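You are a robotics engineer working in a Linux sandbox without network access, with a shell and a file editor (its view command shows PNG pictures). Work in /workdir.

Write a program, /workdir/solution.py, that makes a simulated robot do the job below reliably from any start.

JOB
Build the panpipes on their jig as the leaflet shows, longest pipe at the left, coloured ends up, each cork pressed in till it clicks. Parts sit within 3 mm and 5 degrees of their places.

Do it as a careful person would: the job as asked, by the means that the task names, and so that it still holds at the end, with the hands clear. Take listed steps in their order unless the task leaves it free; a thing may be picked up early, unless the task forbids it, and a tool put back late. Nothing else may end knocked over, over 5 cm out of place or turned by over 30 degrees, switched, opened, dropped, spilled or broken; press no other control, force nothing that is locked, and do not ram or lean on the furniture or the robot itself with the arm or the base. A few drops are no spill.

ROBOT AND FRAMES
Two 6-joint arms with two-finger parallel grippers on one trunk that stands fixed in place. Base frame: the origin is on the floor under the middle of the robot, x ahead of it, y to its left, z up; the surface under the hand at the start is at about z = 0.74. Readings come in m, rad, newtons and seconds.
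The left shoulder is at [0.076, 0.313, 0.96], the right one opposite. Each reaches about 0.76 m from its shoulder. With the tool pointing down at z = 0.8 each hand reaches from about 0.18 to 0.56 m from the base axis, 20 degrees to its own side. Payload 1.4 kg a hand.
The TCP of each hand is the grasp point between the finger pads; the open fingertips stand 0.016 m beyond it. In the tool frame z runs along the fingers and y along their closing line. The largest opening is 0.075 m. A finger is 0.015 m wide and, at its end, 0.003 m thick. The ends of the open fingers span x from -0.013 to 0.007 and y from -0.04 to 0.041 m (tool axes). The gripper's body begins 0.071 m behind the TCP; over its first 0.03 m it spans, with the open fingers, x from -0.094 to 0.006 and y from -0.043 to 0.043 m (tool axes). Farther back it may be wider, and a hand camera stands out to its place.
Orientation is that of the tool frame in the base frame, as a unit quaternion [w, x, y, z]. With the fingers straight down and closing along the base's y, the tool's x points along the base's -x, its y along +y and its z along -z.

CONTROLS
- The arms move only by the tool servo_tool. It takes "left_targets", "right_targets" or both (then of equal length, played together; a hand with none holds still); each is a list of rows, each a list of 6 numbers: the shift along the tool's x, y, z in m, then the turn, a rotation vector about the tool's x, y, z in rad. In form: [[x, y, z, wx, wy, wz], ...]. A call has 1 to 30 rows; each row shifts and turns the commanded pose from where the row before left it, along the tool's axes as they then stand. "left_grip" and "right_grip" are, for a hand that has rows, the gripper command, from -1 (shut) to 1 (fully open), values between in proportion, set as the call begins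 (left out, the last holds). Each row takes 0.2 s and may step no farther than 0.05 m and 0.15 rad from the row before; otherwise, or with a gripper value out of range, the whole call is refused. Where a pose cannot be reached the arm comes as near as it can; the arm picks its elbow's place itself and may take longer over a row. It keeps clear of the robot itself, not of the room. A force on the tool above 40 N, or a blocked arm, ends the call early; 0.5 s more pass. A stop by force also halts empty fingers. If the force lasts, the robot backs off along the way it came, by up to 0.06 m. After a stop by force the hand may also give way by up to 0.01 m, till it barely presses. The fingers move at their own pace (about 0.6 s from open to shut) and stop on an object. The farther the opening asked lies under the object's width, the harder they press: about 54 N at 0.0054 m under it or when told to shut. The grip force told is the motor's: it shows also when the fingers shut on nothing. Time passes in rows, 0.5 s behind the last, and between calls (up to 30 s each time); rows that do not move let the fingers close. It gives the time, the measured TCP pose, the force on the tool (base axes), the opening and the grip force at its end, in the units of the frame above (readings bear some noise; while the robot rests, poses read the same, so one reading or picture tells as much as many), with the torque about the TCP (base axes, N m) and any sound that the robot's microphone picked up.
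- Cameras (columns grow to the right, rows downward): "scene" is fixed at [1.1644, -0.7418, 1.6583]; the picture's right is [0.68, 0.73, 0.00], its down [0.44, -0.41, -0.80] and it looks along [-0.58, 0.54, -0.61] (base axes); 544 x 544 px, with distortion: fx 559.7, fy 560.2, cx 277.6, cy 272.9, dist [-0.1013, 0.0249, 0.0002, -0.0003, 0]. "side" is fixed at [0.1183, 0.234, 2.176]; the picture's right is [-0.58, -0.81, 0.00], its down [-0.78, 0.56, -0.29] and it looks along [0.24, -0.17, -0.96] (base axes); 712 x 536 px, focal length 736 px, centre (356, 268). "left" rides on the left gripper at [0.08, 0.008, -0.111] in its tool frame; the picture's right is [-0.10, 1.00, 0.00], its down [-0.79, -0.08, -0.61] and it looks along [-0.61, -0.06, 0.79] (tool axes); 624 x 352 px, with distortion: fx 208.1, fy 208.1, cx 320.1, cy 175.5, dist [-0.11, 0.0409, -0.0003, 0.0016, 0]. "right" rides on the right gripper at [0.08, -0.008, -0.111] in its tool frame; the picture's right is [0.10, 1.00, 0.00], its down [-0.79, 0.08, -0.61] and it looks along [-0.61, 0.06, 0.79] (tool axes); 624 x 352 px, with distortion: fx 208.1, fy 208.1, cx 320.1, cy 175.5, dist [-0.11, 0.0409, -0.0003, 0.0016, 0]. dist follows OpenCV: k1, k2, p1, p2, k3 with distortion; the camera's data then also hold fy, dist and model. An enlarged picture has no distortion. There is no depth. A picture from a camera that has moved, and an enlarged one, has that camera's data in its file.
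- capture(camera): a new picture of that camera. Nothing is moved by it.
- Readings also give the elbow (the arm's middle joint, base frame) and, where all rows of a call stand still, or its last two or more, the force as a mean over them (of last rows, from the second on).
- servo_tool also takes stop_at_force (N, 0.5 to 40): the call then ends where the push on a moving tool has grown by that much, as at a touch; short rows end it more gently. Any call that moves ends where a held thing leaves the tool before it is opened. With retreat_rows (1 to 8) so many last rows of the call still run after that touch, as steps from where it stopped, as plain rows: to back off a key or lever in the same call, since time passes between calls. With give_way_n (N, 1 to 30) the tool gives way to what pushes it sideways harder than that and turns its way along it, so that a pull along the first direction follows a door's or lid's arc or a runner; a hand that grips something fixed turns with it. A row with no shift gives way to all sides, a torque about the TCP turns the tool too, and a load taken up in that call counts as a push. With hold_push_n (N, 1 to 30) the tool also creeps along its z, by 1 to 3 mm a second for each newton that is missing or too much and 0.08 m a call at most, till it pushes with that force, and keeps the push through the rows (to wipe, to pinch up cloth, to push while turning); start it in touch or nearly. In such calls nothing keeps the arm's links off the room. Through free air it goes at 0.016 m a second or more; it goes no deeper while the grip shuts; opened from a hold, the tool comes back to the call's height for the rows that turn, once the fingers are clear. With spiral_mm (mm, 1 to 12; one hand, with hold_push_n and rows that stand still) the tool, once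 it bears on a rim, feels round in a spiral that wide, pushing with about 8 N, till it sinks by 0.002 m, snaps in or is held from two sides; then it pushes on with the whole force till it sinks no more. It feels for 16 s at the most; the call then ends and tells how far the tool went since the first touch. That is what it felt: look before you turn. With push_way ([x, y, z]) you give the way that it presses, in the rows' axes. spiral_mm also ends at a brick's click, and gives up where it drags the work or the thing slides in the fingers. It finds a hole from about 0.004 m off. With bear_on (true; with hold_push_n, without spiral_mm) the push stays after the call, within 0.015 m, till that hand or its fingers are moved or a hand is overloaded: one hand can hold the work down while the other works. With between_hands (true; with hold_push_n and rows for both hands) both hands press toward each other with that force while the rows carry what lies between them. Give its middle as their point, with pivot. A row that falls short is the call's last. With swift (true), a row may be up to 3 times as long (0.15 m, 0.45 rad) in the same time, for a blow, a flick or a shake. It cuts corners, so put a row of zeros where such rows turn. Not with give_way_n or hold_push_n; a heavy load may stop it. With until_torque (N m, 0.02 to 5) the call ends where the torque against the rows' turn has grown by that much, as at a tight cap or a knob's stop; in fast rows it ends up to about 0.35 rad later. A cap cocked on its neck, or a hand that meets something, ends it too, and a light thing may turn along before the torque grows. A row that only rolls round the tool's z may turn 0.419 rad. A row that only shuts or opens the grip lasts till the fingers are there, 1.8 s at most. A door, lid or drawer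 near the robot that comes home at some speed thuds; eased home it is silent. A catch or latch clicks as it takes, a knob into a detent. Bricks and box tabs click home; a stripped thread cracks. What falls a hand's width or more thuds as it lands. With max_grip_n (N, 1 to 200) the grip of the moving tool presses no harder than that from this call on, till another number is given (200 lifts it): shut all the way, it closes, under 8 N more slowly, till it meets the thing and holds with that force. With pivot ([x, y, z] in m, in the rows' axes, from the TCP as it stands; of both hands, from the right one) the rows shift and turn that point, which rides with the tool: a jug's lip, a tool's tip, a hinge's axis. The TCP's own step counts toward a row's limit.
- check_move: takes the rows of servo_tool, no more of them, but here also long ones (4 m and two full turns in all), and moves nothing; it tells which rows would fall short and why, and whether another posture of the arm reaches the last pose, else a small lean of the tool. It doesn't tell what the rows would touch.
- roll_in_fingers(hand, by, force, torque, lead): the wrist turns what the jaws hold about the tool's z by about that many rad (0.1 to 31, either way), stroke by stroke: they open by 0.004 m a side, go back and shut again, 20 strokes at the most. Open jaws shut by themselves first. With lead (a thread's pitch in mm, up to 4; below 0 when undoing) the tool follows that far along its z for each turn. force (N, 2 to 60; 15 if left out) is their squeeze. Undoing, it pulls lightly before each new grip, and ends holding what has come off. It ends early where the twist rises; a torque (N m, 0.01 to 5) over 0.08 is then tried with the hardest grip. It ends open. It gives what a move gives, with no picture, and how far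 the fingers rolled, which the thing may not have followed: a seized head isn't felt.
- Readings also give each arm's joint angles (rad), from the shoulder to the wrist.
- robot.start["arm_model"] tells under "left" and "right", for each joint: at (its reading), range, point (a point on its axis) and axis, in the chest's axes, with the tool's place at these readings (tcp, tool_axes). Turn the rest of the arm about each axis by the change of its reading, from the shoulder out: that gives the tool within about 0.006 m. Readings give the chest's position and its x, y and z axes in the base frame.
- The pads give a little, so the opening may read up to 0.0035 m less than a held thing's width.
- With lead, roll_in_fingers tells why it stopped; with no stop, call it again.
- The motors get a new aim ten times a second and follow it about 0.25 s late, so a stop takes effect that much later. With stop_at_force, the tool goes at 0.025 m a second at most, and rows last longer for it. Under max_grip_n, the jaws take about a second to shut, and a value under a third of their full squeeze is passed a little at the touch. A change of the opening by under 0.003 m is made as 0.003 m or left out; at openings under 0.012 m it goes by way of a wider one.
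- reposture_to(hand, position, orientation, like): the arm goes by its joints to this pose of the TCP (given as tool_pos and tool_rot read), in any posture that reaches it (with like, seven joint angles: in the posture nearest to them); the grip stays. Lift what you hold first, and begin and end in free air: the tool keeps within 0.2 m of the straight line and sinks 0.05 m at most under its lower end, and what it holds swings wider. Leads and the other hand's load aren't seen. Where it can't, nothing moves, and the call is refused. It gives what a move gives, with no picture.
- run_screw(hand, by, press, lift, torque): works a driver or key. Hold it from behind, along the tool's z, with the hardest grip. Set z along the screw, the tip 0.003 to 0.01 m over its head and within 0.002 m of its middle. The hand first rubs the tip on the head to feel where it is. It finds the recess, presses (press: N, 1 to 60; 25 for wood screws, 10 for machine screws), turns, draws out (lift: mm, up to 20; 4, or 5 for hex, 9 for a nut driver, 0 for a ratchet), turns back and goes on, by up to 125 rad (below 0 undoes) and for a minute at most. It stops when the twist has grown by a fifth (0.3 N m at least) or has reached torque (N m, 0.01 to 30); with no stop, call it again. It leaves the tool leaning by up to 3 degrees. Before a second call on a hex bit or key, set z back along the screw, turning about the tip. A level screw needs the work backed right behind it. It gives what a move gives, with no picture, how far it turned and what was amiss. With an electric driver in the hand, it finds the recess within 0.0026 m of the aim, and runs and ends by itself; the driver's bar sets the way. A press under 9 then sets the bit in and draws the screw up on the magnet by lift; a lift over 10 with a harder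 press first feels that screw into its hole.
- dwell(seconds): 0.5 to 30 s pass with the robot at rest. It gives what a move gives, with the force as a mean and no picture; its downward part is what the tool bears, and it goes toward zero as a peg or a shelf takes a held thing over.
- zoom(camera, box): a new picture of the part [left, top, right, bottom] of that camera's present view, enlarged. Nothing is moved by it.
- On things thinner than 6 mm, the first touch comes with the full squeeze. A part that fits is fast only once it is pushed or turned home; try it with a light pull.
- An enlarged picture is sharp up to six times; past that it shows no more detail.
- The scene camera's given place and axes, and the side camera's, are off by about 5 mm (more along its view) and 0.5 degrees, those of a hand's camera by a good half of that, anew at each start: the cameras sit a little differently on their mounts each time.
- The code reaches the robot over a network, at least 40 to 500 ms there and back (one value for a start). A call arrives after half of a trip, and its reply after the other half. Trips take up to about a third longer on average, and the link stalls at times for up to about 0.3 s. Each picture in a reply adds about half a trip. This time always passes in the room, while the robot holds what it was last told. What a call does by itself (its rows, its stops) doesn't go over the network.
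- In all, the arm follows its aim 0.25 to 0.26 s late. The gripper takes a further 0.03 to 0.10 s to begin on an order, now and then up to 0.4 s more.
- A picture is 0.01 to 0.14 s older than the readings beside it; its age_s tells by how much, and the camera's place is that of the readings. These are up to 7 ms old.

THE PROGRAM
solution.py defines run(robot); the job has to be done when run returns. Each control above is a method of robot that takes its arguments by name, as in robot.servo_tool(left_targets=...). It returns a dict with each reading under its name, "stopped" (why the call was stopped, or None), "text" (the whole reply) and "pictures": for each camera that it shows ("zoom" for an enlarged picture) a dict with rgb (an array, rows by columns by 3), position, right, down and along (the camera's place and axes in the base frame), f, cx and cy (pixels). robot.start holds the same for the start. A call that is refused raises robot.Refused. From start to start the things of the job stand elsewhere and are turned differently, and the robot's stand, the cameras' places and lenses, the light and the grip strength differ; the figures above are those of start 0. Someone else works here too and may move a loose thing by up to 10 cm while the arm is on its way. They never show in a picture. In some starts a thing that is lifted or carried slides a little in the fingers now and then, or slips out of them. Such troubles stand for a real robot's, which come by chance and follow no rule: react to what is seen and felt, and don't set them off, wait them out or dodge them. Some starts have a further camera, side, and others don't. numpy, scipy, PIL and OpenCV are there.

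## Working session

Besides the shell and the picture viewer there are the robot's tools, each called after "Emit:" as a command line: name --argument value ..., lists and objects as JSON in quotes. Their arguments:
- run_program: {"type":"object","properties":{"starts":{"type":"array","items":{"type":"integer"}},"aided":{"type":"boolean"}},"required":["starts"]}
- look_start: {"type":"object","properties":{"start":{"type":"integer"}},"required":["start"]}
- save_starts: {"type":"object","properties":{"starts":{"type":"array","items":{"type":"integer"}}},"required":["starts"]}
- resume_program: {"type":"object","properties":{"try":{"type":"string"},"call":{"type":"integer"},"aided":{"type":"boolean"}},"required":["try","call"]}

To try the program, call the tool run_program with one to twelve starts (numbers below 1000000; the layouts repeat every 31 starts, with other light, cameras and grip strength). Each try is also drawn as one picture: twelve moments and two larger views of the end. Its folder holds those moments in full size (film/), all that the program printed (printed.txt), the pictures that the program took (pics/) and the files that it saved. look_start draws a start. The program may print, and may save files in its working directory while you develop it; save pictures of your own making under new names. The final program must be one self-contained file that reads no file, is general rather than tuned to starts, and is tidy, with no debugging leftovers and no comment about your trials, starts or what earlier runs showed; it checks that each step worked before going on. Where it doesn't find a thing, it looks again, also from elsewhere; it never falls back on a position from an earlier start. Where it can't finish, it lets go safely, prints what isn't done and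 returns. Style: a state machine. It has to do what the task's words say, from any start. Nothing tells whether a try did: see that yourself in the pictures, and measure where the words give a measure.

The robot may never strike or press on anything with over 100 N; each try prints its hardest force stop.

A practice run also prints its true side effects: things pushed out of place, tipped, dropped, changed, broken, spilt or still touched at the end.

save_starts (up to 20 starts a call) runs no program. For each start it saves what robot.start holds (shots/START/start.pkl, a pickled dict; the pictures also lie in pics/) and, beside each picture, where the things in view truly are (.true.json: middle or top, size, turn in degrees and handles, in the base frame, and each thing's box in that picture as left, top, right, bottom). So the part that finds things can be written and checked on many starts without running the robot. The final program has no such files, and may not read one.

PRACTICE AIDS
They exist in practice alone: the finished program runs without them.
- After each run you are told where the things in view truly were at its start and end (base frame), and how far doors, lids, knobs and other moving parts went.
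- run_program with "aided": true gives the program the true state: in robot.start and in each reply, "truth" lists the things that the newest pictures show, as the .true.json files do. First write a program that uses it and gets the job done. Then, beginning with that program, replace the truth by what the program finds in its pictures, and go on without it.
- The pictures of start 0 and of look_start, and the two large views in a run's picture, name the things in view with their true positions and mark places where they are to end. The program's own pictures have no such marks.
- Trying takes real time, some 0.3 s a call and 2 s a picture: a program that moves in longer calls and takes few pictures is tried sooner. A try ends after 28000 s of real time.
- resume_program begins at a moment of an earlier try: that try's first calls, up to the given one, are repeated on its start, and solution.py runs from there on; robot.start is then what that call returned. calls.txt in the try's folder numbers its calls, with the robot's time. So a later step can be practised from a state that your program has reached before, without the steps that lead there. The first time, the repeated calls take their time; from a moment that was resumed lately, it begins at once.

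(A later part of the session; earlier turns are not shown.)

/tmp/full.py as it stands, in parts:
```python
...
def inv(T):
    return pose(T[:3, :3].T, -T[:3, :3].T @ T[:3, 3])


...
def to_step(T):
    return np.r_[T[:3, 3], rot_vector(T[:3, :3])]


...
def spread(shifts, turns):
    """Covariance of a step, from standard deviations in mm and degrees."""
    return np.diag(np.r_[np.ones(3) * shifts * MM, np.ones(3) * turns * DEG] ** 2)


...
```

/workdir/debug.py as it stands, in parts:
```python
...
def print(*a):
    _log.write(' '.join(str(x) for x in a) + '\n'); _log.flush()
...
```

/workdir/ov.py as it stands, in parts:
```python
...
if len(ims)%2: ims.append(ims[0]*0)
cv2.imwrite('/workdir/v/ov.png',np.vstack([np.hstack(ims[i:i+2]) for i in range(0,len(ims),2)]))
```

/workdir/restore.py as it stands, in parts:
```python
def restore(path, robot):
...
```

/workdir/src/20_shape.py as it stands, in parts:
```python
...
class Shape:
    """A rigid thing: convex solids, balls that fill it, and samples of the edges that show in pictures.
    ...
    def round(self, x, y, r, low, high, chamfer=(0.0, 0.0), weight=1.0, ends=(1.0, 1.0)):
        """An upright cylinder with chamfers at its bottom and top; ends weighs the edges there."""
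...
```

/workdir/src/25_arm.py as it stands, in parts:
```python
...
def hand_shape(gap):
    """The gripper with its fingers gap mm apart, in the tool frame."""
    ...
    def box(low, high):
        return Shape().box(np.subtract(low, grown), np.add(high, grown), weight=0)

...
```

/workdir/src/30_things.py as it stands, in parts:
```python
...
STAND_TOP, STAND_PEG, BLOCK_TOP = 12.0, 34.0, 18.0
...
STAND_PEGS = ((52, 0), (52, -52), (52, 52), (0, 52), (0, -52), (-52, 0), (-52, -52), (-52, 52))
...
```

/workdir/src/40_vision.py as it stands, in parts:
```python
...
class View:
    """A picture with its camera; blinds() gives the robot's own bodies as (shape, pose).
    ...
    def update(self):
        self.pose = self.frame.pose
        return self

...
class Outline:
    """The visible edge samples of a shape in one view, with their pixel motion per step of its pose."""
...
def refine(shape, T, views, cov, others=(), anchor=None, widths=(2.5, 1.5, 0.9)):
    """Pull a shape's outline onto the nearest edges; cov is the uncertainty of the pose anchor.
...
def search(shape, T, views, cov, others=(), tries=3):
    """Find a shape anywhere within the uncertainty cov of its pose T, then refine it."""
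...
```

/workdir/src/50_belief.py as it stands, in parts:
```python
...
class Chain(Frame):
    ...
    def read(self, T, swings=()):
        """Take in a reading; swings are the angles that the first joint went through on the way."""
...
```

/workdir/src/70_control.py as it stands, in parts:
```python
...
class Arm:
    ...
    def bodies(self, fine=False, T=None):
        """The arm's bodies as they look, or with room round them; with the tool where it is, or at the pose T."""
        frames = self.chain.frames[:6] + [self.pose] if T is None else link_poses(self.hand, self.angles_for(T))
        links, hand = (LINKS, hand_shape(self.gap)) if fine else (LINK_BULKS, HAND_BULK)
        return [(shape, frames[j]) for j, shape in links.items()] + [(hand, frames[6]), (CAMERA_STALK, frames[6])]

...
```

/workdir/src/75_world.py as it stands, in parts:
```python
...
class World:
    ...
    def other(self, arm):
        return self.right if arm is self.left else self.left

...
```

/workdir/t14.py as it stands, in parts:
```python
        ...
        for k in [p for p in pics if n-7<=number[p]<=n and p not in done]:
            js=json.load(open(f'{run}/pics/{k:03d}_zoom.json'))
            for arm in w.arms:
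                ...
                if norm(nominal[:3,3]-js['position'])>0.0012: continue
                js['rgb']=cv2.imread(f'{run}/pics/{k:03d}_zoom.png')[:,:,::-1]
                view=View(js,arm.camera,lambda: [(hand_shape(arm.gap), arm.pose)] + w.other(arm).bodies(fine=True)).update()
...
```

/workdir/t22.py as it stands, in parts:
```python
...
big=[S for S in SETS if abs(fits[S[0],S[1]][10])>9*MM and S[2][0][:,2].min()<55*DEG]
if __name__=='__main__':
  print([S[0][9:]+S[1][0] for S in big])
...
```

```bash
cd /workdir && cat src/40_vision*
```

```text
# ---------------------------------------------------------------- pictures and edge fitting

CLEAR_EDGE, ENOUGH_SEEN, OVERLAP = 0.035, 15, 0.006


class View:
    """A picture with its camera; blinds() gives the robot's own bodies as (shape, pose).

    A view with a frame takes its pose from what is believed about that frame.
    """

    def __init__(self, picture, frame=None, blinds=list):
        self.rgb = np.asarray(picture["rgb"])
        axes = np.array([picture["right"], picture["down"], picture["along"]], float).T
        self.pose = pose(Rotation.from_matrix(axes).as_matrix(), picture["position"])
        self.f, self.fy = picture["f"], picture.get("fy", picture["f"])
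        self.centre = np.array([picture["cx"], picture["cy"]]) - 0.5
        self.lens = picture.get("dist")
        self.size = np.array(self.rgb.shape[1::-1])
        self.frame, self.blinds = frame, blinds
        self._cache = {}

    def update(self):
        self.pose = self.frame.pose
        return self

    def _cached(self, key, make):
        if key not in self._cache:
            self._cache[key] = make()
        return self._cache[key]

    def to_pixels(self, local):
        """Pixels of points given in the camera's frame."""
        depth = np.maximum(local[..., 2], 1e-3)
        x, y = local[..., 0] / depth, local[..., 1] / depth
        if self.lens is not None:
            k1, k2, p1, p2, k3 = self.lens
            r2 = np.minimum(x * x + y * y, 4.0)
            gain = 1 + r2 * (k1 + r2 * (k2 + r2 * k3))
            x, y = (x * gain + 2 * p1 * x * y + p2 * (r2 + 2 * x * x),
                    y * gain + 2 * p2 * x * y + p1 * (r2 + 2 * y * y))
        return np.stack([x * self.f, y * self.fy], -1) + self.centre

    def project(self, points):
        return self.to_pixels(apply(inv(self.pose), points))

    def inside(self, pixels, border=3):
        return ((pixels > border) & (pixels < self.size - 1 - border)).all(-1)

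    def covered(self, points, others=()):
        """Which points the robot or one of the other bodies hides."""
        eye = self.pose[:3, 3]
        return hidden(points, eye, self.blinds(), 1.2 * MM) | hidden(points, eye, others, -0.2 * MM)

    def shows(self, points, others):
        return self.inside(self.project(points)) & ~self.covered(points, others)

    def tinted(self, tint):
        """Per pixel: how strongly it has the tint."""
        def make():
            logs = np.log(cv2.GaussianBlur(self.rgb.astype(np.float32), (0, 0), 0.8) + 12)
            return logs @ np.float32(tint)
        return self._cached(("tinted", tint), make)

    def stands_out(self, tint):
        """Per pixel, from 0 to 1: how far it stands out from the table by the tint."""
        def make():
            image = self.tinted(tint)
            return np.clip(image - ndimage.median_filter(image[::12, ::12], 17).repeat(12, 0).repeat(12, 1)
                           [:image.shape[0], :image.shape[1]] - 0.4, 0, 1)
        return self._cached(("stands out", tint), make)

    def gradients(self):
        """Gradients of brightness, yellowness and warmth, relative to the light round about."""
        def make():
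            image = cv2.GaussianBlur(self.rgb.astype(np.float32), (0, 0), 0.6)
            light = cv2.GaussianBlur(image, (0, 0), 7) + 15
            mix = np.float32([[1 / 3, 1 / 3, 1 / 3], [-1.1, 2.2, -1.1], [0.6, 0, -0.6]])
            return [cv2.transform(cv2.Scharr(image, cv2.CV_32F, dx, 1 - dx) / (32 * light), mix) for dx in (1, 0)]
        return self._cached("gradients", make)

    def edge_strength(self, pixels, normals):
        """How strongly an edge with the given normal shows at each pixel."""
        gx, gy = (sample(g, pixels) for g in self.gradients())
        nx, ny = normals[:, None, None, 0], normals[:, None, None, 1]
        across = ((gx * nx + gy * ny) ** 2).sum(-1)
        along = ((gx * ny - gy * nx) ** 2).sum(-1)
        return np.sqrt(across) * (across / (across + along + 1e-9)) ** 2

    def edge_maps(self, blur, tint):
        """How near (per cent) each pixel is to a clear edge: 8 maps by its normal, then 16 for edges where the tint ends."""
        def spread_out(strength):
            disc = cv2.getStructuringElement(cv2.MORPH_ELLIPSE, (2 * blur + 1, 2 * blur + 1))
            near = cv2.GaussianBlur(cv2.dilate(strength, disc), (0, 0), 0.5 * blur + 0.3)
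            return np.round(100 * near - 70 * cv2.blur(near, (25, 25))).astype(np.int8)

        def directed():
            gx, gy = (cv2.GaussianBlur(g, (0, 0), 0.6) for g in self.gradients())
            xx, xy, yy = (gx * gx).sum(-1), (gx * gy).sum(-1), (gy * gy).sum(-1)
            total = xx + yy + 1e-9
            clear = total / (total + CLEAR_EDGE ** 2)
            return [clear * ((c * c * xx + 2 * c * s * xy + s * s * yy) / total) ** 5 for c, s in COMPASS[:8]]

        def make():
            plain = self._cached("directed", directed)
            maps = list(self._cached(("plain", blur), lambda: [spread_out(m) for m in plain]))
            if tint:
                image = cv2.GaussianBlur(self.tinted(tint), (0, 0), 0.8)
                fx, fy = (cv2.Scharr(image, cv2.CV_32F, dx, 1 - dx) / -9 for dx in (1, 0))
                maps += [spread_out(plain[k % 8] * np.clip(c * fx + s * fy, 0.15, 1)) for k, (c, s) in enumerate(COMPASS)]
            return np.array(maps)
        return self._cached(("maps", blur, tint), make)


COMPASS = np.float32([(np.cos(a), np.sin(a)) for a in np.arange(16) * np.pi / 8])


def sample(image, pixels):
    return cv2.remap(image, pixels.astype(np.float32), None, cv2.INTER_LINEAR, borderMode=cv2.BORDER_REPLICATE)


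class Outline:
    """The visible edge samples of a shape in one view, with their pixel motion per step of its pose."""

    def __init__(self, view, shape, T, others=(), border=3, limit=900):
        eye = view.pose[:3, 3]
        points, tangents, outward, weights, keep = shape.outline(apply(inv(T), eye))
        keep = np.flatnonzero(keep & view.inside(view.project(apply(T, points)), border))
        keep = keep[np.linspace(0, len(keep) - 1, min(len(keep), limit)).astype(int)]
        self.in_frame = float(weights[keep].sum())
        keep = keep[~hidden(apply(T, points[keep]), eye, [(shape, T)], -0.25 * MM)]
        keep = keep[~view.covered(apply(T, points[keep]), others)]
        self.view, self.tint, self.index, self.points = view, shape.tint, keep, points[keep]
        world = apply(T, self.points)
        self.pixels = view.project(world)
        moves = np.stack([view.project(world + 1e-5 * axis) - self.pixels for axis in T[:3, :3].T], -1) / 1e-5
        along, out = ((moves @ v[keep][..., None])[..., 0] for v in (tangents, outward))
        normals = unit(along[:, ::-1] * [1, -1])
        self.normals = normals * np.where((normals * out).sum(1) < 0, -1, 1)[:, None]
        scale = view.f / np.linalg.norm(world - eye, axis=1)
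        self.weights = weights[keep] * np.minimum(1, 1.5 * np.linalg.norm(along, axis=1) / scale)
        self.moves = np.concatenate([moves, np.cross(self.points[:, None], moves)], -1) * shape.freedoms
        self.slopes = (self.normals[:, None] @ self.moves)[:, 0]
        self.rim = outward[keep].any(1)
        self.signed = self.rim & (shape.tint is not None)
        if self.signed.any():
            beside = apply(T, self.points + 0.7 * MM * outward[keep])
            alike = [(shape, T)] + [(s, X) for s, X in others if s.tint == shape.tint]
            backed = hidden(beside + 0.2 * unit(beside - eye), eye, alike) & (shape.edges[keep, 13] != PAINTED)
            self.signed &= ~backed
            self.weights = self.weights * np.where(backed, 0.5, 1)

    def peaks(self, reach):
        """Offsets along each normal, and the strength of the edge crests found there."""
        offsets = np.arange(-reach - 2, reach + 2.1, 0.5)
        pixels = self.pixels[:, None] + offsets[:, None] * self.normals[:, None]
        tracks = [pixels + k * self.normals[:, None, ::-1] * [1, -1] for k in (-1.2, 0, 1.2)]
        strength = sum(self.view.edge_strength(track, self.normals) for track in tracks) / 3
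        before, here, after = strength[:, 2:-6], strength[:, 4:-4], strength[:, 6:-2]
        crest = (here > strength[:, 3:-5]) & (here >= strength[:, 5:-3])
        fine = np.clip(0.5 * (before - after) / np.minimum(before - 2 * here + after, -1e-9), -0.5, 0.5)
        clear = crest * here ** 2 / (here ** 2 + CLEAR_EDGE ** 2)
        if self.tint:
            tint = sum(sample(self.view.tinted(self.tint), track) for track in tracks) / 3
            clear = clear * np.where(self.signed[:, None], np.clip(1.3 * (tint[:, :-8] - tint[:, 8:]), 0.15, 1), 1)
        return offsets[4:-4] + fine, clear

    def rate(self, pixels, blur):
        """For trial positions (trials, samples, 2) of the samples: the weighted sum of their nearness to edges."""
        at = (pixels + 0.5).astype(int)
        compass = np.round(np.arctan2(self.normals[:, 1], self.normals[:, 0]) * 8 / np.pi).astype(int)
        x, y = (np.clip(at[..., k], 0, self.view.size[k] - 1) for k in (0, 1))
        near = self.view.edge_maps(blur, self.tint)[np.where(self.signed, 8 + compass % 16, compass % 8), y, x]
        return (near * (x == at[..., 0]) * (y == at[..., 1])) @ self.weights / 100


class Fit:
    """A fitted pose, its covariance, the share of the outline found on edges, and how much was in view."""

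    def __init__(self, T, cov, share=0.0, seen=0.0):
        self.pose, self.cov, self.share, self.seen = T, cov, share, seen
        self.merit = share * seen / (seen + 8)
        self.accepted = False

    def __bool__(self):
        return self.accepted

    def reaches(self, share):
        return bool(self.share >= share and self.seen >= ENOUGH_SEEN)


def match_edges(offsets, strength, expected, width):
    """Soft choice among the crests on each normal: (offset, confidence)."""
    votes = strength * np.exp(-0.5 * ((offsets - expected[:, None]) / width) ** 2)
    total = votes.sum(1)
    return (votes * offsets).sum(1) / (total + 1e-9), total / (total + 0.2)


def refine(shape, T, views, cov, others=(), anchor=None, widths=(2.5, 1.5, 0.9)):
    """Pull a shape's outline onto the nearest edges; cov is the uncertainty of the pose anchor.

    A seventh unknown lets the whole outline swell or shrink a little, as blur and shading make it do.
    """
    anchor = T if anchor is None else anchor
    stiffness = np.linalg.inv(linalg.block_diag(cov, 0.4 ** 2))
    for width in widths:
        outlines = [o for o in (Outline(v, shape, T, others) for v in views) if len(o.index)]
        if sum(len(o.index) for o in outlines) < 8:
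            return Fit(anchor, cov)
        offsets, strength = (np.vstack(x) for x in zip(*[o.peaks(int(3 * width) + 1) for o in outlines]))
        slopes = np.vstack([np.c_[o.slopes, o.rim] for o in outlines])
        weights = np.concatenate([o.weights for o in outlines])
        trust = weights * min(0.5, 40 / weights.sum()) / (0.6 * width) ** 2
        drift, step = np.r_[to_step(inv(anchor) @ T), 0], np.zeros(7)
        for _ in range(8):
            found, sure = match_edges(offsets, strength, slopes @ step, width)
            information = slopes.T @ (slopes * (trust * sure)[:, None]) + stiffness
            step = np.linalg.solve(information, slopes.T @ (trust * sure * found) - stiffness @ drift)
        T = T @ to_pose(step[:6])
    on_edge = (strength * np.exp(-0.5 * (offsets - (slopes @ step)[:, None]) ** 2)).max(1)
    share = float(weights @ np.minimum(1, on_edge * 1.5) / weights.sum())
    return Fit(T, np.linalg.inv(information)[:6, :6], share, float(weights.sum()))


def best_apart(places, values, count, apart):
    """Indices of the highest values whose places lie apart from each other."""
    chosen = []
    for k in np.argsort(-values)[:3000]:
        if not chosen or np.linalg.norm(places[chosen] - places[k], axis=1).min() > apart:
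            chosen.append(k)
            if len(chosen) == count:
                break
    return np.array(chosen, int)


def search(shape, T, views, cov, others=(), tries=3):
    """Find a shape anywhere within the uncertainty cov of its pose T, then refine it."""
    rng = np.random.default_rng(0)
    outlines = [o for o in (Outline(v, shape, T, others, border=-25, limit=260) for v in views) if len(o.index)]
    if sum(len(o.index) for o in outlines) < 8:
        return Fit(T, cov)
    root = np.linalg.cholesky(cov)
    motion = np.vstack([o.slopes for o in outlines]) @ root
    pixels, axes = np.linalg.eigh(motion.T @ motion / len(motion))
    pixels, root = np.sqrt(np.maximum(pixels, 1e-6)), root @ axes

    def score(samples, blur):
        steps = samples @ root.T
        total = sum(o.rate(o.pixels + np.tensordot(steps, o.moves, (1, 2)), blur) for o in outlines)
        return total / sum(o.weights.sum() for o in outlines) - 0.002 * (samples ** 2).sum(1)

    samples = rng.normal(size=(int(np.clip(np.prod(1 + pixels / 1.5) * 6, 100, 8000)), 6)) * 1.15
    samples[0] = 0
    samples = samples[best_apart(samples * pixels, score(samples, 3), min(24, len(samples) // 20), 3.0)]
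    for blur, stride in ((3, 4.0), (3, 3.0), (3, 2.0), (1, 1.5), (1, 1.0), (1, 0.6)):
        moved = samples[:, None] + rng.normal(size=(len(samples), 60, 6)) * np.minimum(0.6, stride / pixels)
        moved[:, 0] = samples
        values = score(moved.reshape(-1, 6), blur).reshape(len(samples), -1)
        samples, values = moved[np.arange(len(samples)), values.argmax(1)], values.max(1)
    fits = [refine(shape, T @ to_pose(root @ samples[k]), views, cov, others, anchor=T)
            for k in best_apart(samples * pixels, values, tries, 2.0)
            if values[k] >= values.max() - 0.2 * abs(values.max())]
    return max(fits, key=lambda fit: fit.share)


def sweep(shape, stances, views, region, step, count, others=(), tile=0.1):
    """The likeliest poses of a shape that rests in one of the stances, anywhere in a region (x0, x1, y0, y1)."""
    x, y = np.meshgrid(np.arange(region[0], region[1], step), np.arange(region[2], region[3], step))
    grid = np.c_[x.ravel(), y.ravel(), np.zeros(x.size)]
    tiles = np.floor((grid[:, :2] - grid[0, :2]) / tile) @ (1, 1000)
    core = shape.balls[np.linspace(0, len(shape.balls) - 1, min(len(shape.balls), 9)).astype(int), :3]
    shown = [unexplained(v, shape.tint, others) for v in views] if shape.tint else []
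    found = []
    for stance in stances:
        colour = np.zeros(len(grid))
        for view, image in zip(views, shown):
            colour += sample(image, view.project(grid[:, None] + apply(stance, core))).mean(1) / len(views)
        likely = colour > max(0.2, np.sort(colour)[-min(len(colour), 150 * count)]) if shown else colour == 0
        for key in np.unique(tiles[likely]):
            index = np.flatnonzero(likely & (tiles == key))
            middle = grid[index].mean(0)
            total, weight = 0.0, 1e-9
            for view in views:
                o = Outline(view, shape, shift(middle) @ stance, others, limit=110)
                total = total + o.rate(view.project(grid[index, None] + apply(stance, o.points)), 3)
                weight += o.weights.sum() + 0.15 * o.in_frame + 2
            values = total / weight + 0.2 * colour[index]
            found += [(values[k], shift(grid[index[k]]) @ stance) for k in np.argsort(-values)[:25]]
    if not found:
        return []
    values, poses = (np.array(column) for column in zip(*found))
    middles = apply(poses, (shape.low + shape.high)[None] / 2)[:, 0]
    return list(poses[best_apart(middles, values - (gaps_to(shape, poses, others) < -OVERLAP), count, 3 * step)])


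def unexplained(view, tint, others):
    """Where the view shows the tint, apart from where the known bodies of that tint are."""
    image = view.stands_out(tint).copy()
    for shape, T in others:
        if shape.tint == tint or shape.tint is None and tint == YELLOW:
            for centre, half, radius in zip(shape.solids[:, :3], shape.solids[:, 3:6], shape.solids[:, 6]):
                if shape.tint or radius or shape is not BLOCK:
                    corners = centre + (half + [radius, radius, 0]) * list(itertools.product((-1, 1), repeat=3))
                    pixels = np.clip(view.project(apply(T, corners)), -5000, 5000).astype(np.int32)
                    cv2.fillConvexPoly(image, cv2.convexHull(pixels), 0.0)
    return image
```

```bash
cd /workdir && sed -n 1,25p t9.py; ls runs/043_start142/pics | grep -E "^(394|395)"; cat runs/043_start142/pics/395*.json | head -c 600
```

```text
import sys,glob
exec(''.join(open(f).read() for f in sorted(glob.glob('src/[0-9]*.py')))); exec(open('restore.py').read())
np.set_printoptions(precision=1,suppress=True,linewidth=200)
job=restore(sys.argv[1],object()); w=job.world; arm=job.move.arm
print('q',arm.chain.q/DEG, 'tcp',arm.pose[:3,3]*1000)
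for j,F in enumerate(arm.chain.frames): print(j,F[:3,3]*1000)
sp=w.space(arm,alone=True); fr=link_poses(arm.hand,arm.chain.q)
C=np.vstack([apply(fr[j],p) for j,p in sp.groups]); tag=np.concatenate([[j]*len(p) for j,p in sp.groups])
loc=apply(inv(arm.pose),C)
g=C[:,2]-TABLE-sp.radii; k=g.argmin(); print('table',g[k]*1000,tag[k],loc[k]*1000)
for t in w.things:
    if t.known and t is not arm.load:
        g=t.shape.distance(apply(inv(t.pose),C))-sp.radii; k=g.argmin()
        if g[k]<0.03: print(t.name,t.middle*1000,'gap',round(g[k]*1000,1),'link',tag[k],'ball',loc[k]*1000,'thing in tool',apply(inv(arm.pose),t.middle)*1000)cat: 'runs/043_start142/pics/395*.json': No such file or directory
```

```bash
cd /workdir && ls runs/043_start142/pics | wc -l; ls runs/043_start142/pics | sed -n '1,14p'; grep -n -E "^ *(39[3-6])\b" runs/043_start142/calls.txt | cut -c1-200; grep -l "pics/" t*.py | head
```

```text
664
000_left.json
000_left.png
000_right.json
000_right.png
000_scene.json
000_scene.png
000_side.json
000_side.png
004_zoom.json
004_zoom.png
005_zoom.json
005_zoom.png
006_zoom.json
006_zoom.png
393:393 683.3 s servo_tool
394:394 683.5 s zoom
395:395 683.8 s zoom
396:396 686.1 s servo_tool
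t14.py
```

```bash
cd /workdir && sed -n 1,12p t14.py | cut -c1-260; cat > t25.py <<'E'
import sys,glob,json
exec(''.join(open(f).read() for f in sorted(glob.glob('src/[0-9]*.py')))); exec(open('restore.py').read())
np.set_printoptions(precision=2,suppress=True,linewidth=200)
run='runs/043_start142'
zooms=[int(l.split()[0]) for l in open(run+'/calls.txt') if 'zoom' in l]
def pic(n):
    k=zooms.index(n)+4; d=json.load(open(f'{run}/pics/{k:03d}_zoom.json')); d['rgb']=cv2.imread(f'{run}/pics/{k:03d}_zoom.png')[:,:,::-1].copy(); return d
def stand(r,h,c,p=52):
    s=Shape(2.0).box((-67,-67,0),(67,67,STAND_TOP),2,weight=0.5,foot=0.3)
    for x,y in STAND_PEGS: s.round(x*p/52,y*p/52,r,STAND_TOP,STAND_TOP+h,(0,c),ends=(0.4,1))
    return s
cases=[]
for n in (395,415,432,454,472):
    job=restore(f'{run}/ck{n:04d}.pkl',object()); w=job.world
    for arm,m in ((job.move.arm,n-1),(w.other(job.move.arm),n)):
        v=View(pic(m),arm.camera,lambda arm=arm,w=w:[(hand_shape(arm.gap),arm.pose)]+w.other(arm).bodies(fine=True)).update()
        cases.append((v,w.stand.pose,w.bodies(w.stand)))
def score(*a):
    s=stand(*a); f=[refine(s,T,[v],spread(1.5,0.5),o) for v,T,o in cases]
    return np.array([x.share for x in f]),f
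if __name__=='__main__':
    for a in [(r,h,1.5) for r in (4.5,5,5.5,6) for h in (22,24,26)]:
        sh=score(*a)[0]; print(a,sh.mean().round(3),sh)
E
python3 t25.py
```

```text
# collect camera-vs-jig fits at checkpoints
import sys,glob,pickle,re,json,os
exec(''.join(open(f).read() for f in sorted(glob.glob('src/[0-9]*.py')))); exec(open('restore.py').read())
import functools
new_band=functools.lru_cache(None)(new_band); new_pipe=functools.lru_cache(None)(new_pipe); new_cork=functools.lru_cache(None)(new_cork)
for run in sys.argv[1:]:
    out=[]; done=set()
    pics=sorted(int(os.path.basename(f).split('_')[0]) for f in glob.glob(f'{run}/pics/*_zoom.json'))
    zooms=[int(l.split()[0]) for l in open(f'{run}/calls.txt') if l.rstrip().endswith('zoom')]; assert len(zooms)==len(pics),(len(zooms),len(pics)); number=dict(zip(pics,zooms))
    for ck in sorted(glob.glob(f'{run}/ck*.pkl')):
        n=int(ck[-8:-4]); job=restore(ck,object()); w=job.world
        if not w.jig.known: continueTraceback (most recent call last):
  File "/workdir/t25.py", line 16, in <module>
    v=View(pic(m),arm.camera,lambda arm=arm,w=w:[(hand_shape(arm.gap),arm.pose)]+w.other(arm).bodies(fine=True)).update()
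           ~~~^^^
  File "/workdir/t25.py", line 7, in pic
    k=zooms.index(n)+4; d=json.load(open(f'{run}/pics/{k:03d}_zoom.json')); d['rgb']=cv2.imread(f'{run}/pics/{k:03d}_zoom.png')[:,:,::-1].copy(); return d
                                    ~~~~^^^^^^^^^^^^^^^^^^^^^^^^^^^^^^^^^
FileNotFoundError: [Errno 2] No such file or directory: 'runs/043_start142/pics/127_zoom.json'
```

```bash
cd /workdir && sed -i 's|k=zooms.index(n)+4;|k=sorted(int(f.split("/")[-1].split("_")[0]) for f in glob.glob(run+"/pics/*_zoom.json"))[zooms.index(n)];|' t25.py && python3 t25.py
```

```text
(4.5, 22, 1.5) 0.656 [0.78 0.53 0.7  0.35 0.76 0.64 0.83 0.65 0.73 0.59]
(4.5, 24, 1.5) 0.686 [0.8  0.58 0.71 0.33 0.78 0.68 0.81 0.71 0.77 0.69]
(4.5, 26, 1.5) 0.652 [0.76 0.54 0.68 0.33 0.72 0.66 0.75 0.68 0.76 0.65]
(5, 22, 1.5) 0.672 [0.8  0.55 0.73 0.33 0.79 0.68 0.82 0.67 0.79 0.56]
(5, 24, 1.5) 0.697 [0.79 0.59 0.71 0.34 0.74 0.74 0.76 0.74 0.8  0.75]
(5, 26, 1.5) 0.65 [0.74 0.57 0.68 0.33 0.68 0.73 0.7  0.66 0.75 0.66]
(5.5, 22, 1.5) 0.669 [0.78 0.55 0.77 0.33 0.78 0.67 0.78 0.52 0.81 0.69]
(5.5, 24, 1.5) 0.665 [0.71 0.61 0.72 0.34 0.69 0.71 0.7  0.55 0.8  0.83]
(5.5, 26, 1.5) 0.621 [0.63 0.57 0.67 0.34 0.65 0.72 0.66 0.51 0.76 0.71]
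(6, 22, 1.5) 0.626 [0.74 0.59 0.73 0.34 0.67 0.62 0.7  0.51 0.78 0.58]
(6, 24, 1.5) 0.624 [0.68 0.7  0.68 0.34 0.62 0.67 0.61 0.52 0.74 0.71]
(6, 26, 1.5) 0.576 [0.64 0.63 0.54 0.33 0.59 0.69 0.58 0.46 0.73 0.56]
```

```bash
cd /workdir && cat > t26.py <<'E'
exec(open('t25.py').read().replace("if __name__=='__main__':","if 0:"))
for a in [(5,24,1.5,p) for p in (51,51.5,52,52.5,53)]+[(r,h,c) for r in (4.8,5,5.2) for h in (23.5,24,24.5) for c in (1,1.5)]:
    sh=score(*a)[0]; print(a,sh.mean().round(3),sh)
s=stand(5,24,1.5); ims=[]
for (v,T,o),f in zip(cases,score(5,24,1.5)[1]):
    im=v.rgb[:,:,::-1].copy(); q=np.round(Outline(v,s,f.pose,o,limit=5000).pixels).astype(int); im[q[:,1],q[:,0]]=(255,0,0); ims.append(im)
cv2.imwrite('v/ov.png',np.vstack([np.hstack(ims[i:i+2]) for i in (0,4,6)]))
E
python3 t26.py
```

```text
(5, 24, 1.5, 51) 0.76 [0.78 0.8  0.76 0.3  0.84 0.78 0.83 0.82 0.85 0.84]
(5, 24, 1.5, 51.5) 0.735 [0.81 0.64 0.73 0.31 0.79 0.77 0.81 0.81 0.84 0.83]
(5, 24, 1.5, 52) 0.697 [0.79 0.59 0.71 0.34 0.74 0.74 0.76 0.74 0.8  0.75]
(5, 24, 1.5, 52.5) 0.65 [0.76 0.55 0.66 0.36 0.68 0.69 0.7  0.63 0.77 0.7 ]
(5, 24, 1.5, 53) 0.616 [0.73 0.51 0.62 0.38 0.61 0.64 0.68 0.54 0.74 0.71]
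(4.8, 23.5, 1) 0.681 [0.81 0.52 0.72 0.33 0.78 0.72 0.8  0.67 0.8  0.68]
(4.8, 23.5, 1.5) 0.68 [0.81 0.52 0.72 0.34 0.77 0.72 0.8  0.67 0.79 0.66]
(4.8, 24, 1) 0.694 [0.79 0.54 0.71 0.34 0.75 0.78 0.78 0.75 0.79 0.7 ]
(4.8, 24, 1.5) 0.687 [0.8  0.54 0.71 0.35 0.77 0.74 0.79 0.67 0.79 0.7 ]
(4.8, 24.5, 1) 0.703 [0.78 0.7  0.7  0.31 0.74 0.82 0.76 0.72 0.79 0.71]
(4.8, 24.5, 1.5) 0.688 [0.78 0.55 0.7  0.33 0.75 0.79 0.77 0.73 0.79 0.69]
(5, 23.5, 1) 0.697 [0.8  0.59 0.76 0.35 0.76 0.71 0.77 0.68 0.81 0.74]
(5, 23.5, 1.5) 0.684 [0.81 0.56 0.71 0.33 0.76 0.71 0.78 0.68 0.8  0.7 ]
(5, 24, 1) 0.712 [0.78 0.62 0.75 0.35 0.74 0.77 0.75 0.76 0.81 0.8 ]
(5, 24, 1.5) 0.697 [0.79 0.59 0.71 0.34 0.74 0.74 0.76 0.74 0.8  0.75]
(5, 24.5, 1) 0.718 [0.77 0.7  0.73 0.33 0.72 0.81 0.73 0.71 0.8  0.88]
(5, 24.5, 1.5) 0.698 [0.77 0.65 0.7  0.31 0.72 0.78 0.73 0.73 0.79 0.79]
(5.2, 23.5, 1) 0.705 [0.77 0.59 0.77 0.34 0.75 0.7  0.74 0.75 0.82 0.83]
(5.2, 23.5, 1.5) 0.682 [0.79 0.56 0.74 0.33 0.76 0.72 0.76 0.58 0.81 0.78]
(5.2, 24, 1) 0.718 [0.75 0.62 0.75 0.35 0.73 0.76 0.72 0.84 0.81 0.85]
(5.2, 24, 1.5) 0.707 [0.77 0.59 0.73 0.34 0.74 0.74 0.74 0.8  0.81 0.82]
(5.2, 24.5, 1) 0.717 [0.75 0.66 0.74 0.33 0.7  0.8  0.71 0.82 0.79 0.88]
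(5.2, 24.5, 1.5) 0.709 [0.75 0.65 0.72 0.33 0.71 0.76 0.72 0.81 0.8  0.84]
```

View /workdir/v/ov.png

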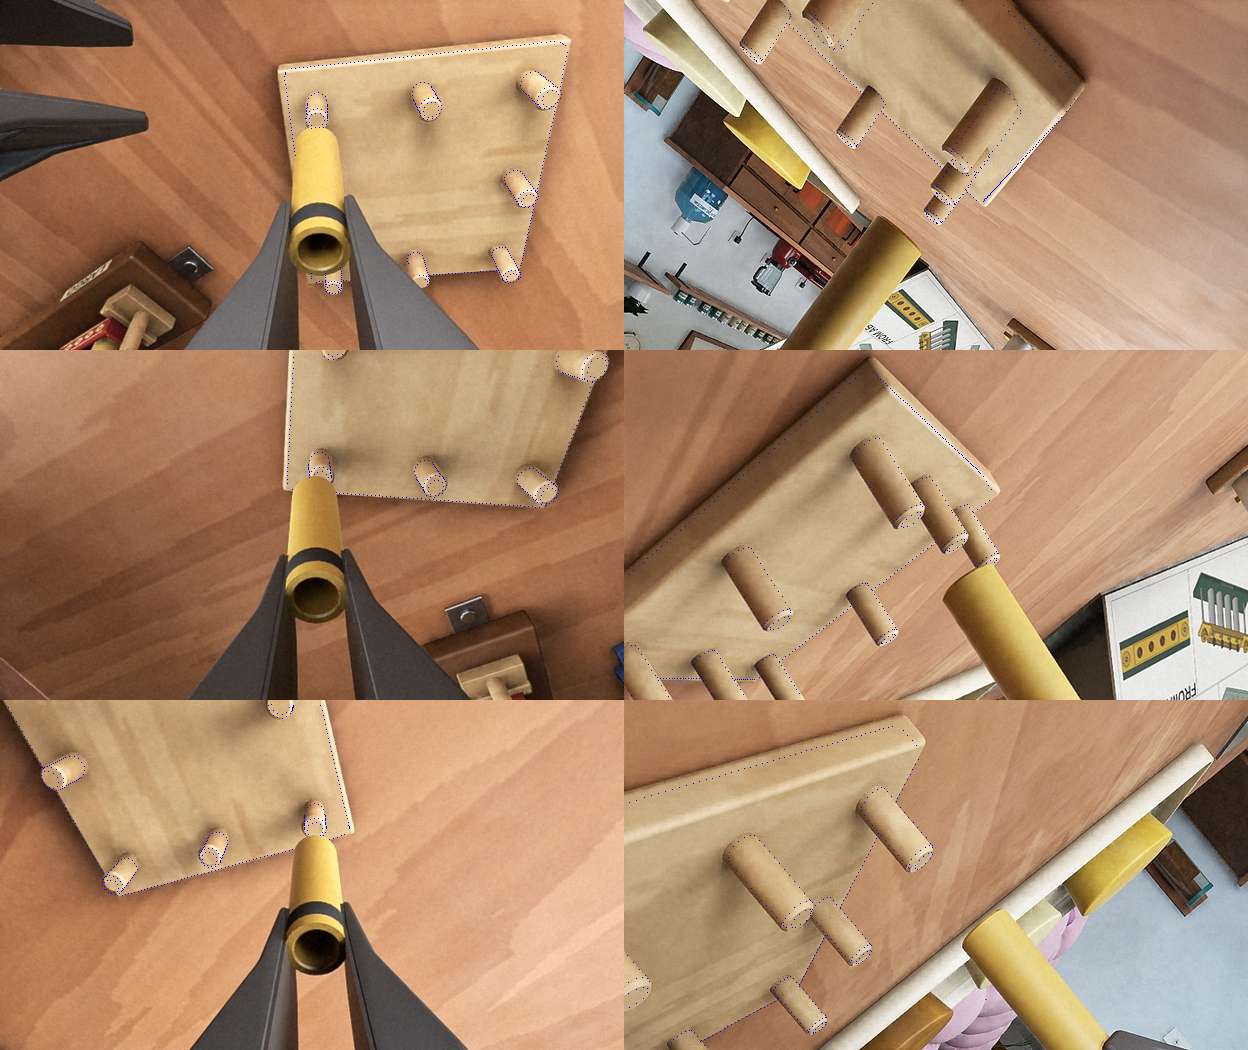

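```bash
cd /workdir && cat > t26.py <<'E'
exec(open('t25.py').read().replace("if __name__=='__main__':","if 0:"))
def stand(r,h,c,a=67,b=67,top=12,rd=2):
    s=Shape(2.0).box((-a,-b,12-top),(a,b,12),rd,weight=0.7,foot=0.4)
    for x,y in STAND_PEGS: s.round(x,y,r,STAND_TOP,STAND_TOP+h,(0,c),ends=(0.4,1))
    return s
s=Shape(2.0).box((-67,-67,0),(67,67,12),2,weight=0)
for x,y in STAND_PEGS: s.round(x,y,5.1,STAND_TOP,STAND_TOP+24.5,(0,1),ends=(0.4,1))
fits=[search(s,T,[v],spread(3,0.7),o) for v,T,o in cases]
print([round(f.share,2) for f in fits]); print(np.array([to_step(inv(c[1])@f.pose)[:3]*1000 for f,c in zip(fits,cases)]).T)
cases=[(v,f.pose,o) for (v,T,o),f in zip(cases,fits)]
p=[5.1,24.5,1,69,69,12,2]; steps=[0.2,0.5,0.4,1,1,0.7,0.7]; best=score(*p)[0].mean()
for rnd in range(3):
    for k in range(7):
        for d in (-1,1):
            while True:
                q=list(p); q[k]+=d*steps[k]/(1+(rnd>0)); sc=score(*q)[0].mean()
                if sc>best+1e-4: p,best=q,sc
                else: break
    print(np.array(p),best)
print(score(*p)[0])
E
python3 t26.py; grep -h -o '"name": "[^"]*"' -r shots/*/pics/*.true.json | sort | uniq -c | sort -rn | head -12
```

```text
[0.84, 0.82, 0.84, 0.88, 0.86, 0.83, 0.8, 0.88, 0.86, 0.92]
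[[-1.59  2.42  3.27  3.98  0.48  0.46  0.45  4.24  1.14  1.27]
 [-1.88  0.11 -1.71  0.4   1.28  2.53 -0.96  1.1  -0.84 -0.41]
 [ 0.71  0.15 -0.75  1.2  -2.11 -0.99 -2.4  -1.52 -3.04 -1.18]]
[ 5.3 25.   1.  70.  70.  11.3  2. ] 0.8851836301956479
[ 5.4 25.   1.  70.  70.  11.3  2. ] 0.8885811493617141
[ 5.4 25.   1.  70.  70.  11.3  2. ] 0.8885811493617141
[0.87 0.86 0.88 0.88 0.92 0.86 0.87 0.9  0.9  0.94]
    992 "name": "cane pipe"
    744 "name": "tuning cork"
    124 "name": "strap band"
    124 "name": "plain band"
```

```bash
cd /workdir && grep -n "def gate" -A75 src/60_planning* | cut -d- -f2- | cut -c1-200 | head -90; cat > t27.py <<'E'
import re,glob,sys,numpy as np
def vec(s): return np.array([float(x) for x in s.split()])
rows={}
for f in sorted(glob.glob('runs/039_*/log.txt')+glob.glob('runs/04*/log.txt')):
    m=None; last=None
    for l in open(f):
        if l.startswith('##'): m=l.split()[1]
        if 'line h=' in l: last=float(re.search(r'h=([-\d.]+)',l).group(1)); n+=1
        if l.startswith('== carry'): last=None; n=0; k=0
        if 'part vs seat' in l and last is not None:
            k+=1
            g=float(l.split()[1][:-1]); p=vec(re.search(r'seat \[(.*?)\]',l).group(1)).reshape(-1,3)
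            if k%2==0: rows.setdefault((m,g if m=='plain' else 0),[]).append(g-p[:,2].max())
for k,v in rows.items(): print(k,len(v),np.histogram(v,[-99,0,1,1.8,2.2,2.6,3,3.5,4,5,99])[0])
E
python3 t27.py
```

```text
230:def gate(height, marks, offset=0.0, pitch=0.0):
    """A narrow place on the way down to a seat, where the marks have to be in line (all in mm).

    The part passes it offset along y, and pitched by that many degrees about its first mark.
    """
    marks = np.array(marks) * MM
    return Gate(height * MM, marks, shift(marks[0] + EY * offset * MM) @ spins(EX, pitch * DEG) @ shift(-marks[0]))


NO_GATE = gate(0, [(0, 0, 0)])


class Berth:
    """A seat for a part, on a base or on the table. The part comes down onto it through gates."""

    def __init__(self, base, seat, gates=(NO_GATE,), final=False, price=0.0):
        self.base, self.seat, self.entry, self.gates, self.final, self.price = base, seat, gates[0].height, gates, final, price

    @property
    def pose(self):
        return self.base.pose @ self.seat if self.base else self.seat

    @property
    def lying(self):
        return self.base is None

    def lift(self, passage, height):
        """The motion that takes a part from its seat to a height, in its stance for a gate."""
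        return raised(self.pose @ passage.stance @ inv(self.pose), height)

    @property
    def way(self):
        """The motions from the seat to the stations on the way in, from the bottom up."""
        first, last = self.gates[0], self.gates[-1]
        stations = [(last, 0), (last, last.height / 2 + 0.005)] + [(passage, passage.height + 0.006) for passage in self.gates[:0:-1]]
        return np.array([self.lift(*station) for station in stations + [(first, self.entry + 0.018)]])


def socket(base, place, depth, tip=0.0, final=False):
    """The berth of a round part that goes depth mm onto a peg or into a hole; its tip lies that far under its origin."""
    return Berth(base, shift(np.array(place) * MM), [gate(depth, [(0, 0, -tip)])], final)


def band_pocket(jig):
    ends = [(0, e * BAND_LENGTH / 2, -BAND_HEIGHT / 2) for e in (-1, 1)]
    gates = [gate(top - SEAT_TOP, ends) for top in (PEG_TOP, LIP_TOP)]
    return Berth(jig, raised(np.eye(4), (SEAT_TOP + BAND_HEIGHT / 2) * MM), gates, True)


def strap_posts(jig, pitches=(), price=0.0):
    """The strap takes in one pipe after the other. Pitched over the long ones, it can be held lower at its short end."""
    heights = [JIG_TOP + length - POST_TOP for length in PIPE_LENGTHS]
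    gates = [gate(height, [(0, peg_offset(k), -BAND_HEIGHT / 2)], 2.5 * (k == 0 or pitch > 0) + BAND_HEIGHT * np.sin(pitch * DEG), pitch)
             for k, (height, pitch) in enumerate(itertools.zip_longest(heights, pitches, fillvalue=0))]
    return Berth(jig, raised(np.eye(4), (POST_TOP + BAND_HEIGHT / 2) * MM), gates, True, price)
('plain', 20.0) 40 [ 0  0  0  1  0  5 12  8 13  1]
('plain', 3.0) 48 [ 0  2  8  6  5 19  8  0  0  0]
('pipe', 0) 340 [  1   0   1  20  12  27  73  75 106  25]
('strap', 0) 323 [ 1  2  0  1 12 35 72 77 92 31]
('cork', 0) 328 [  1   6   1   1   5  22  62  79 117  34]
```

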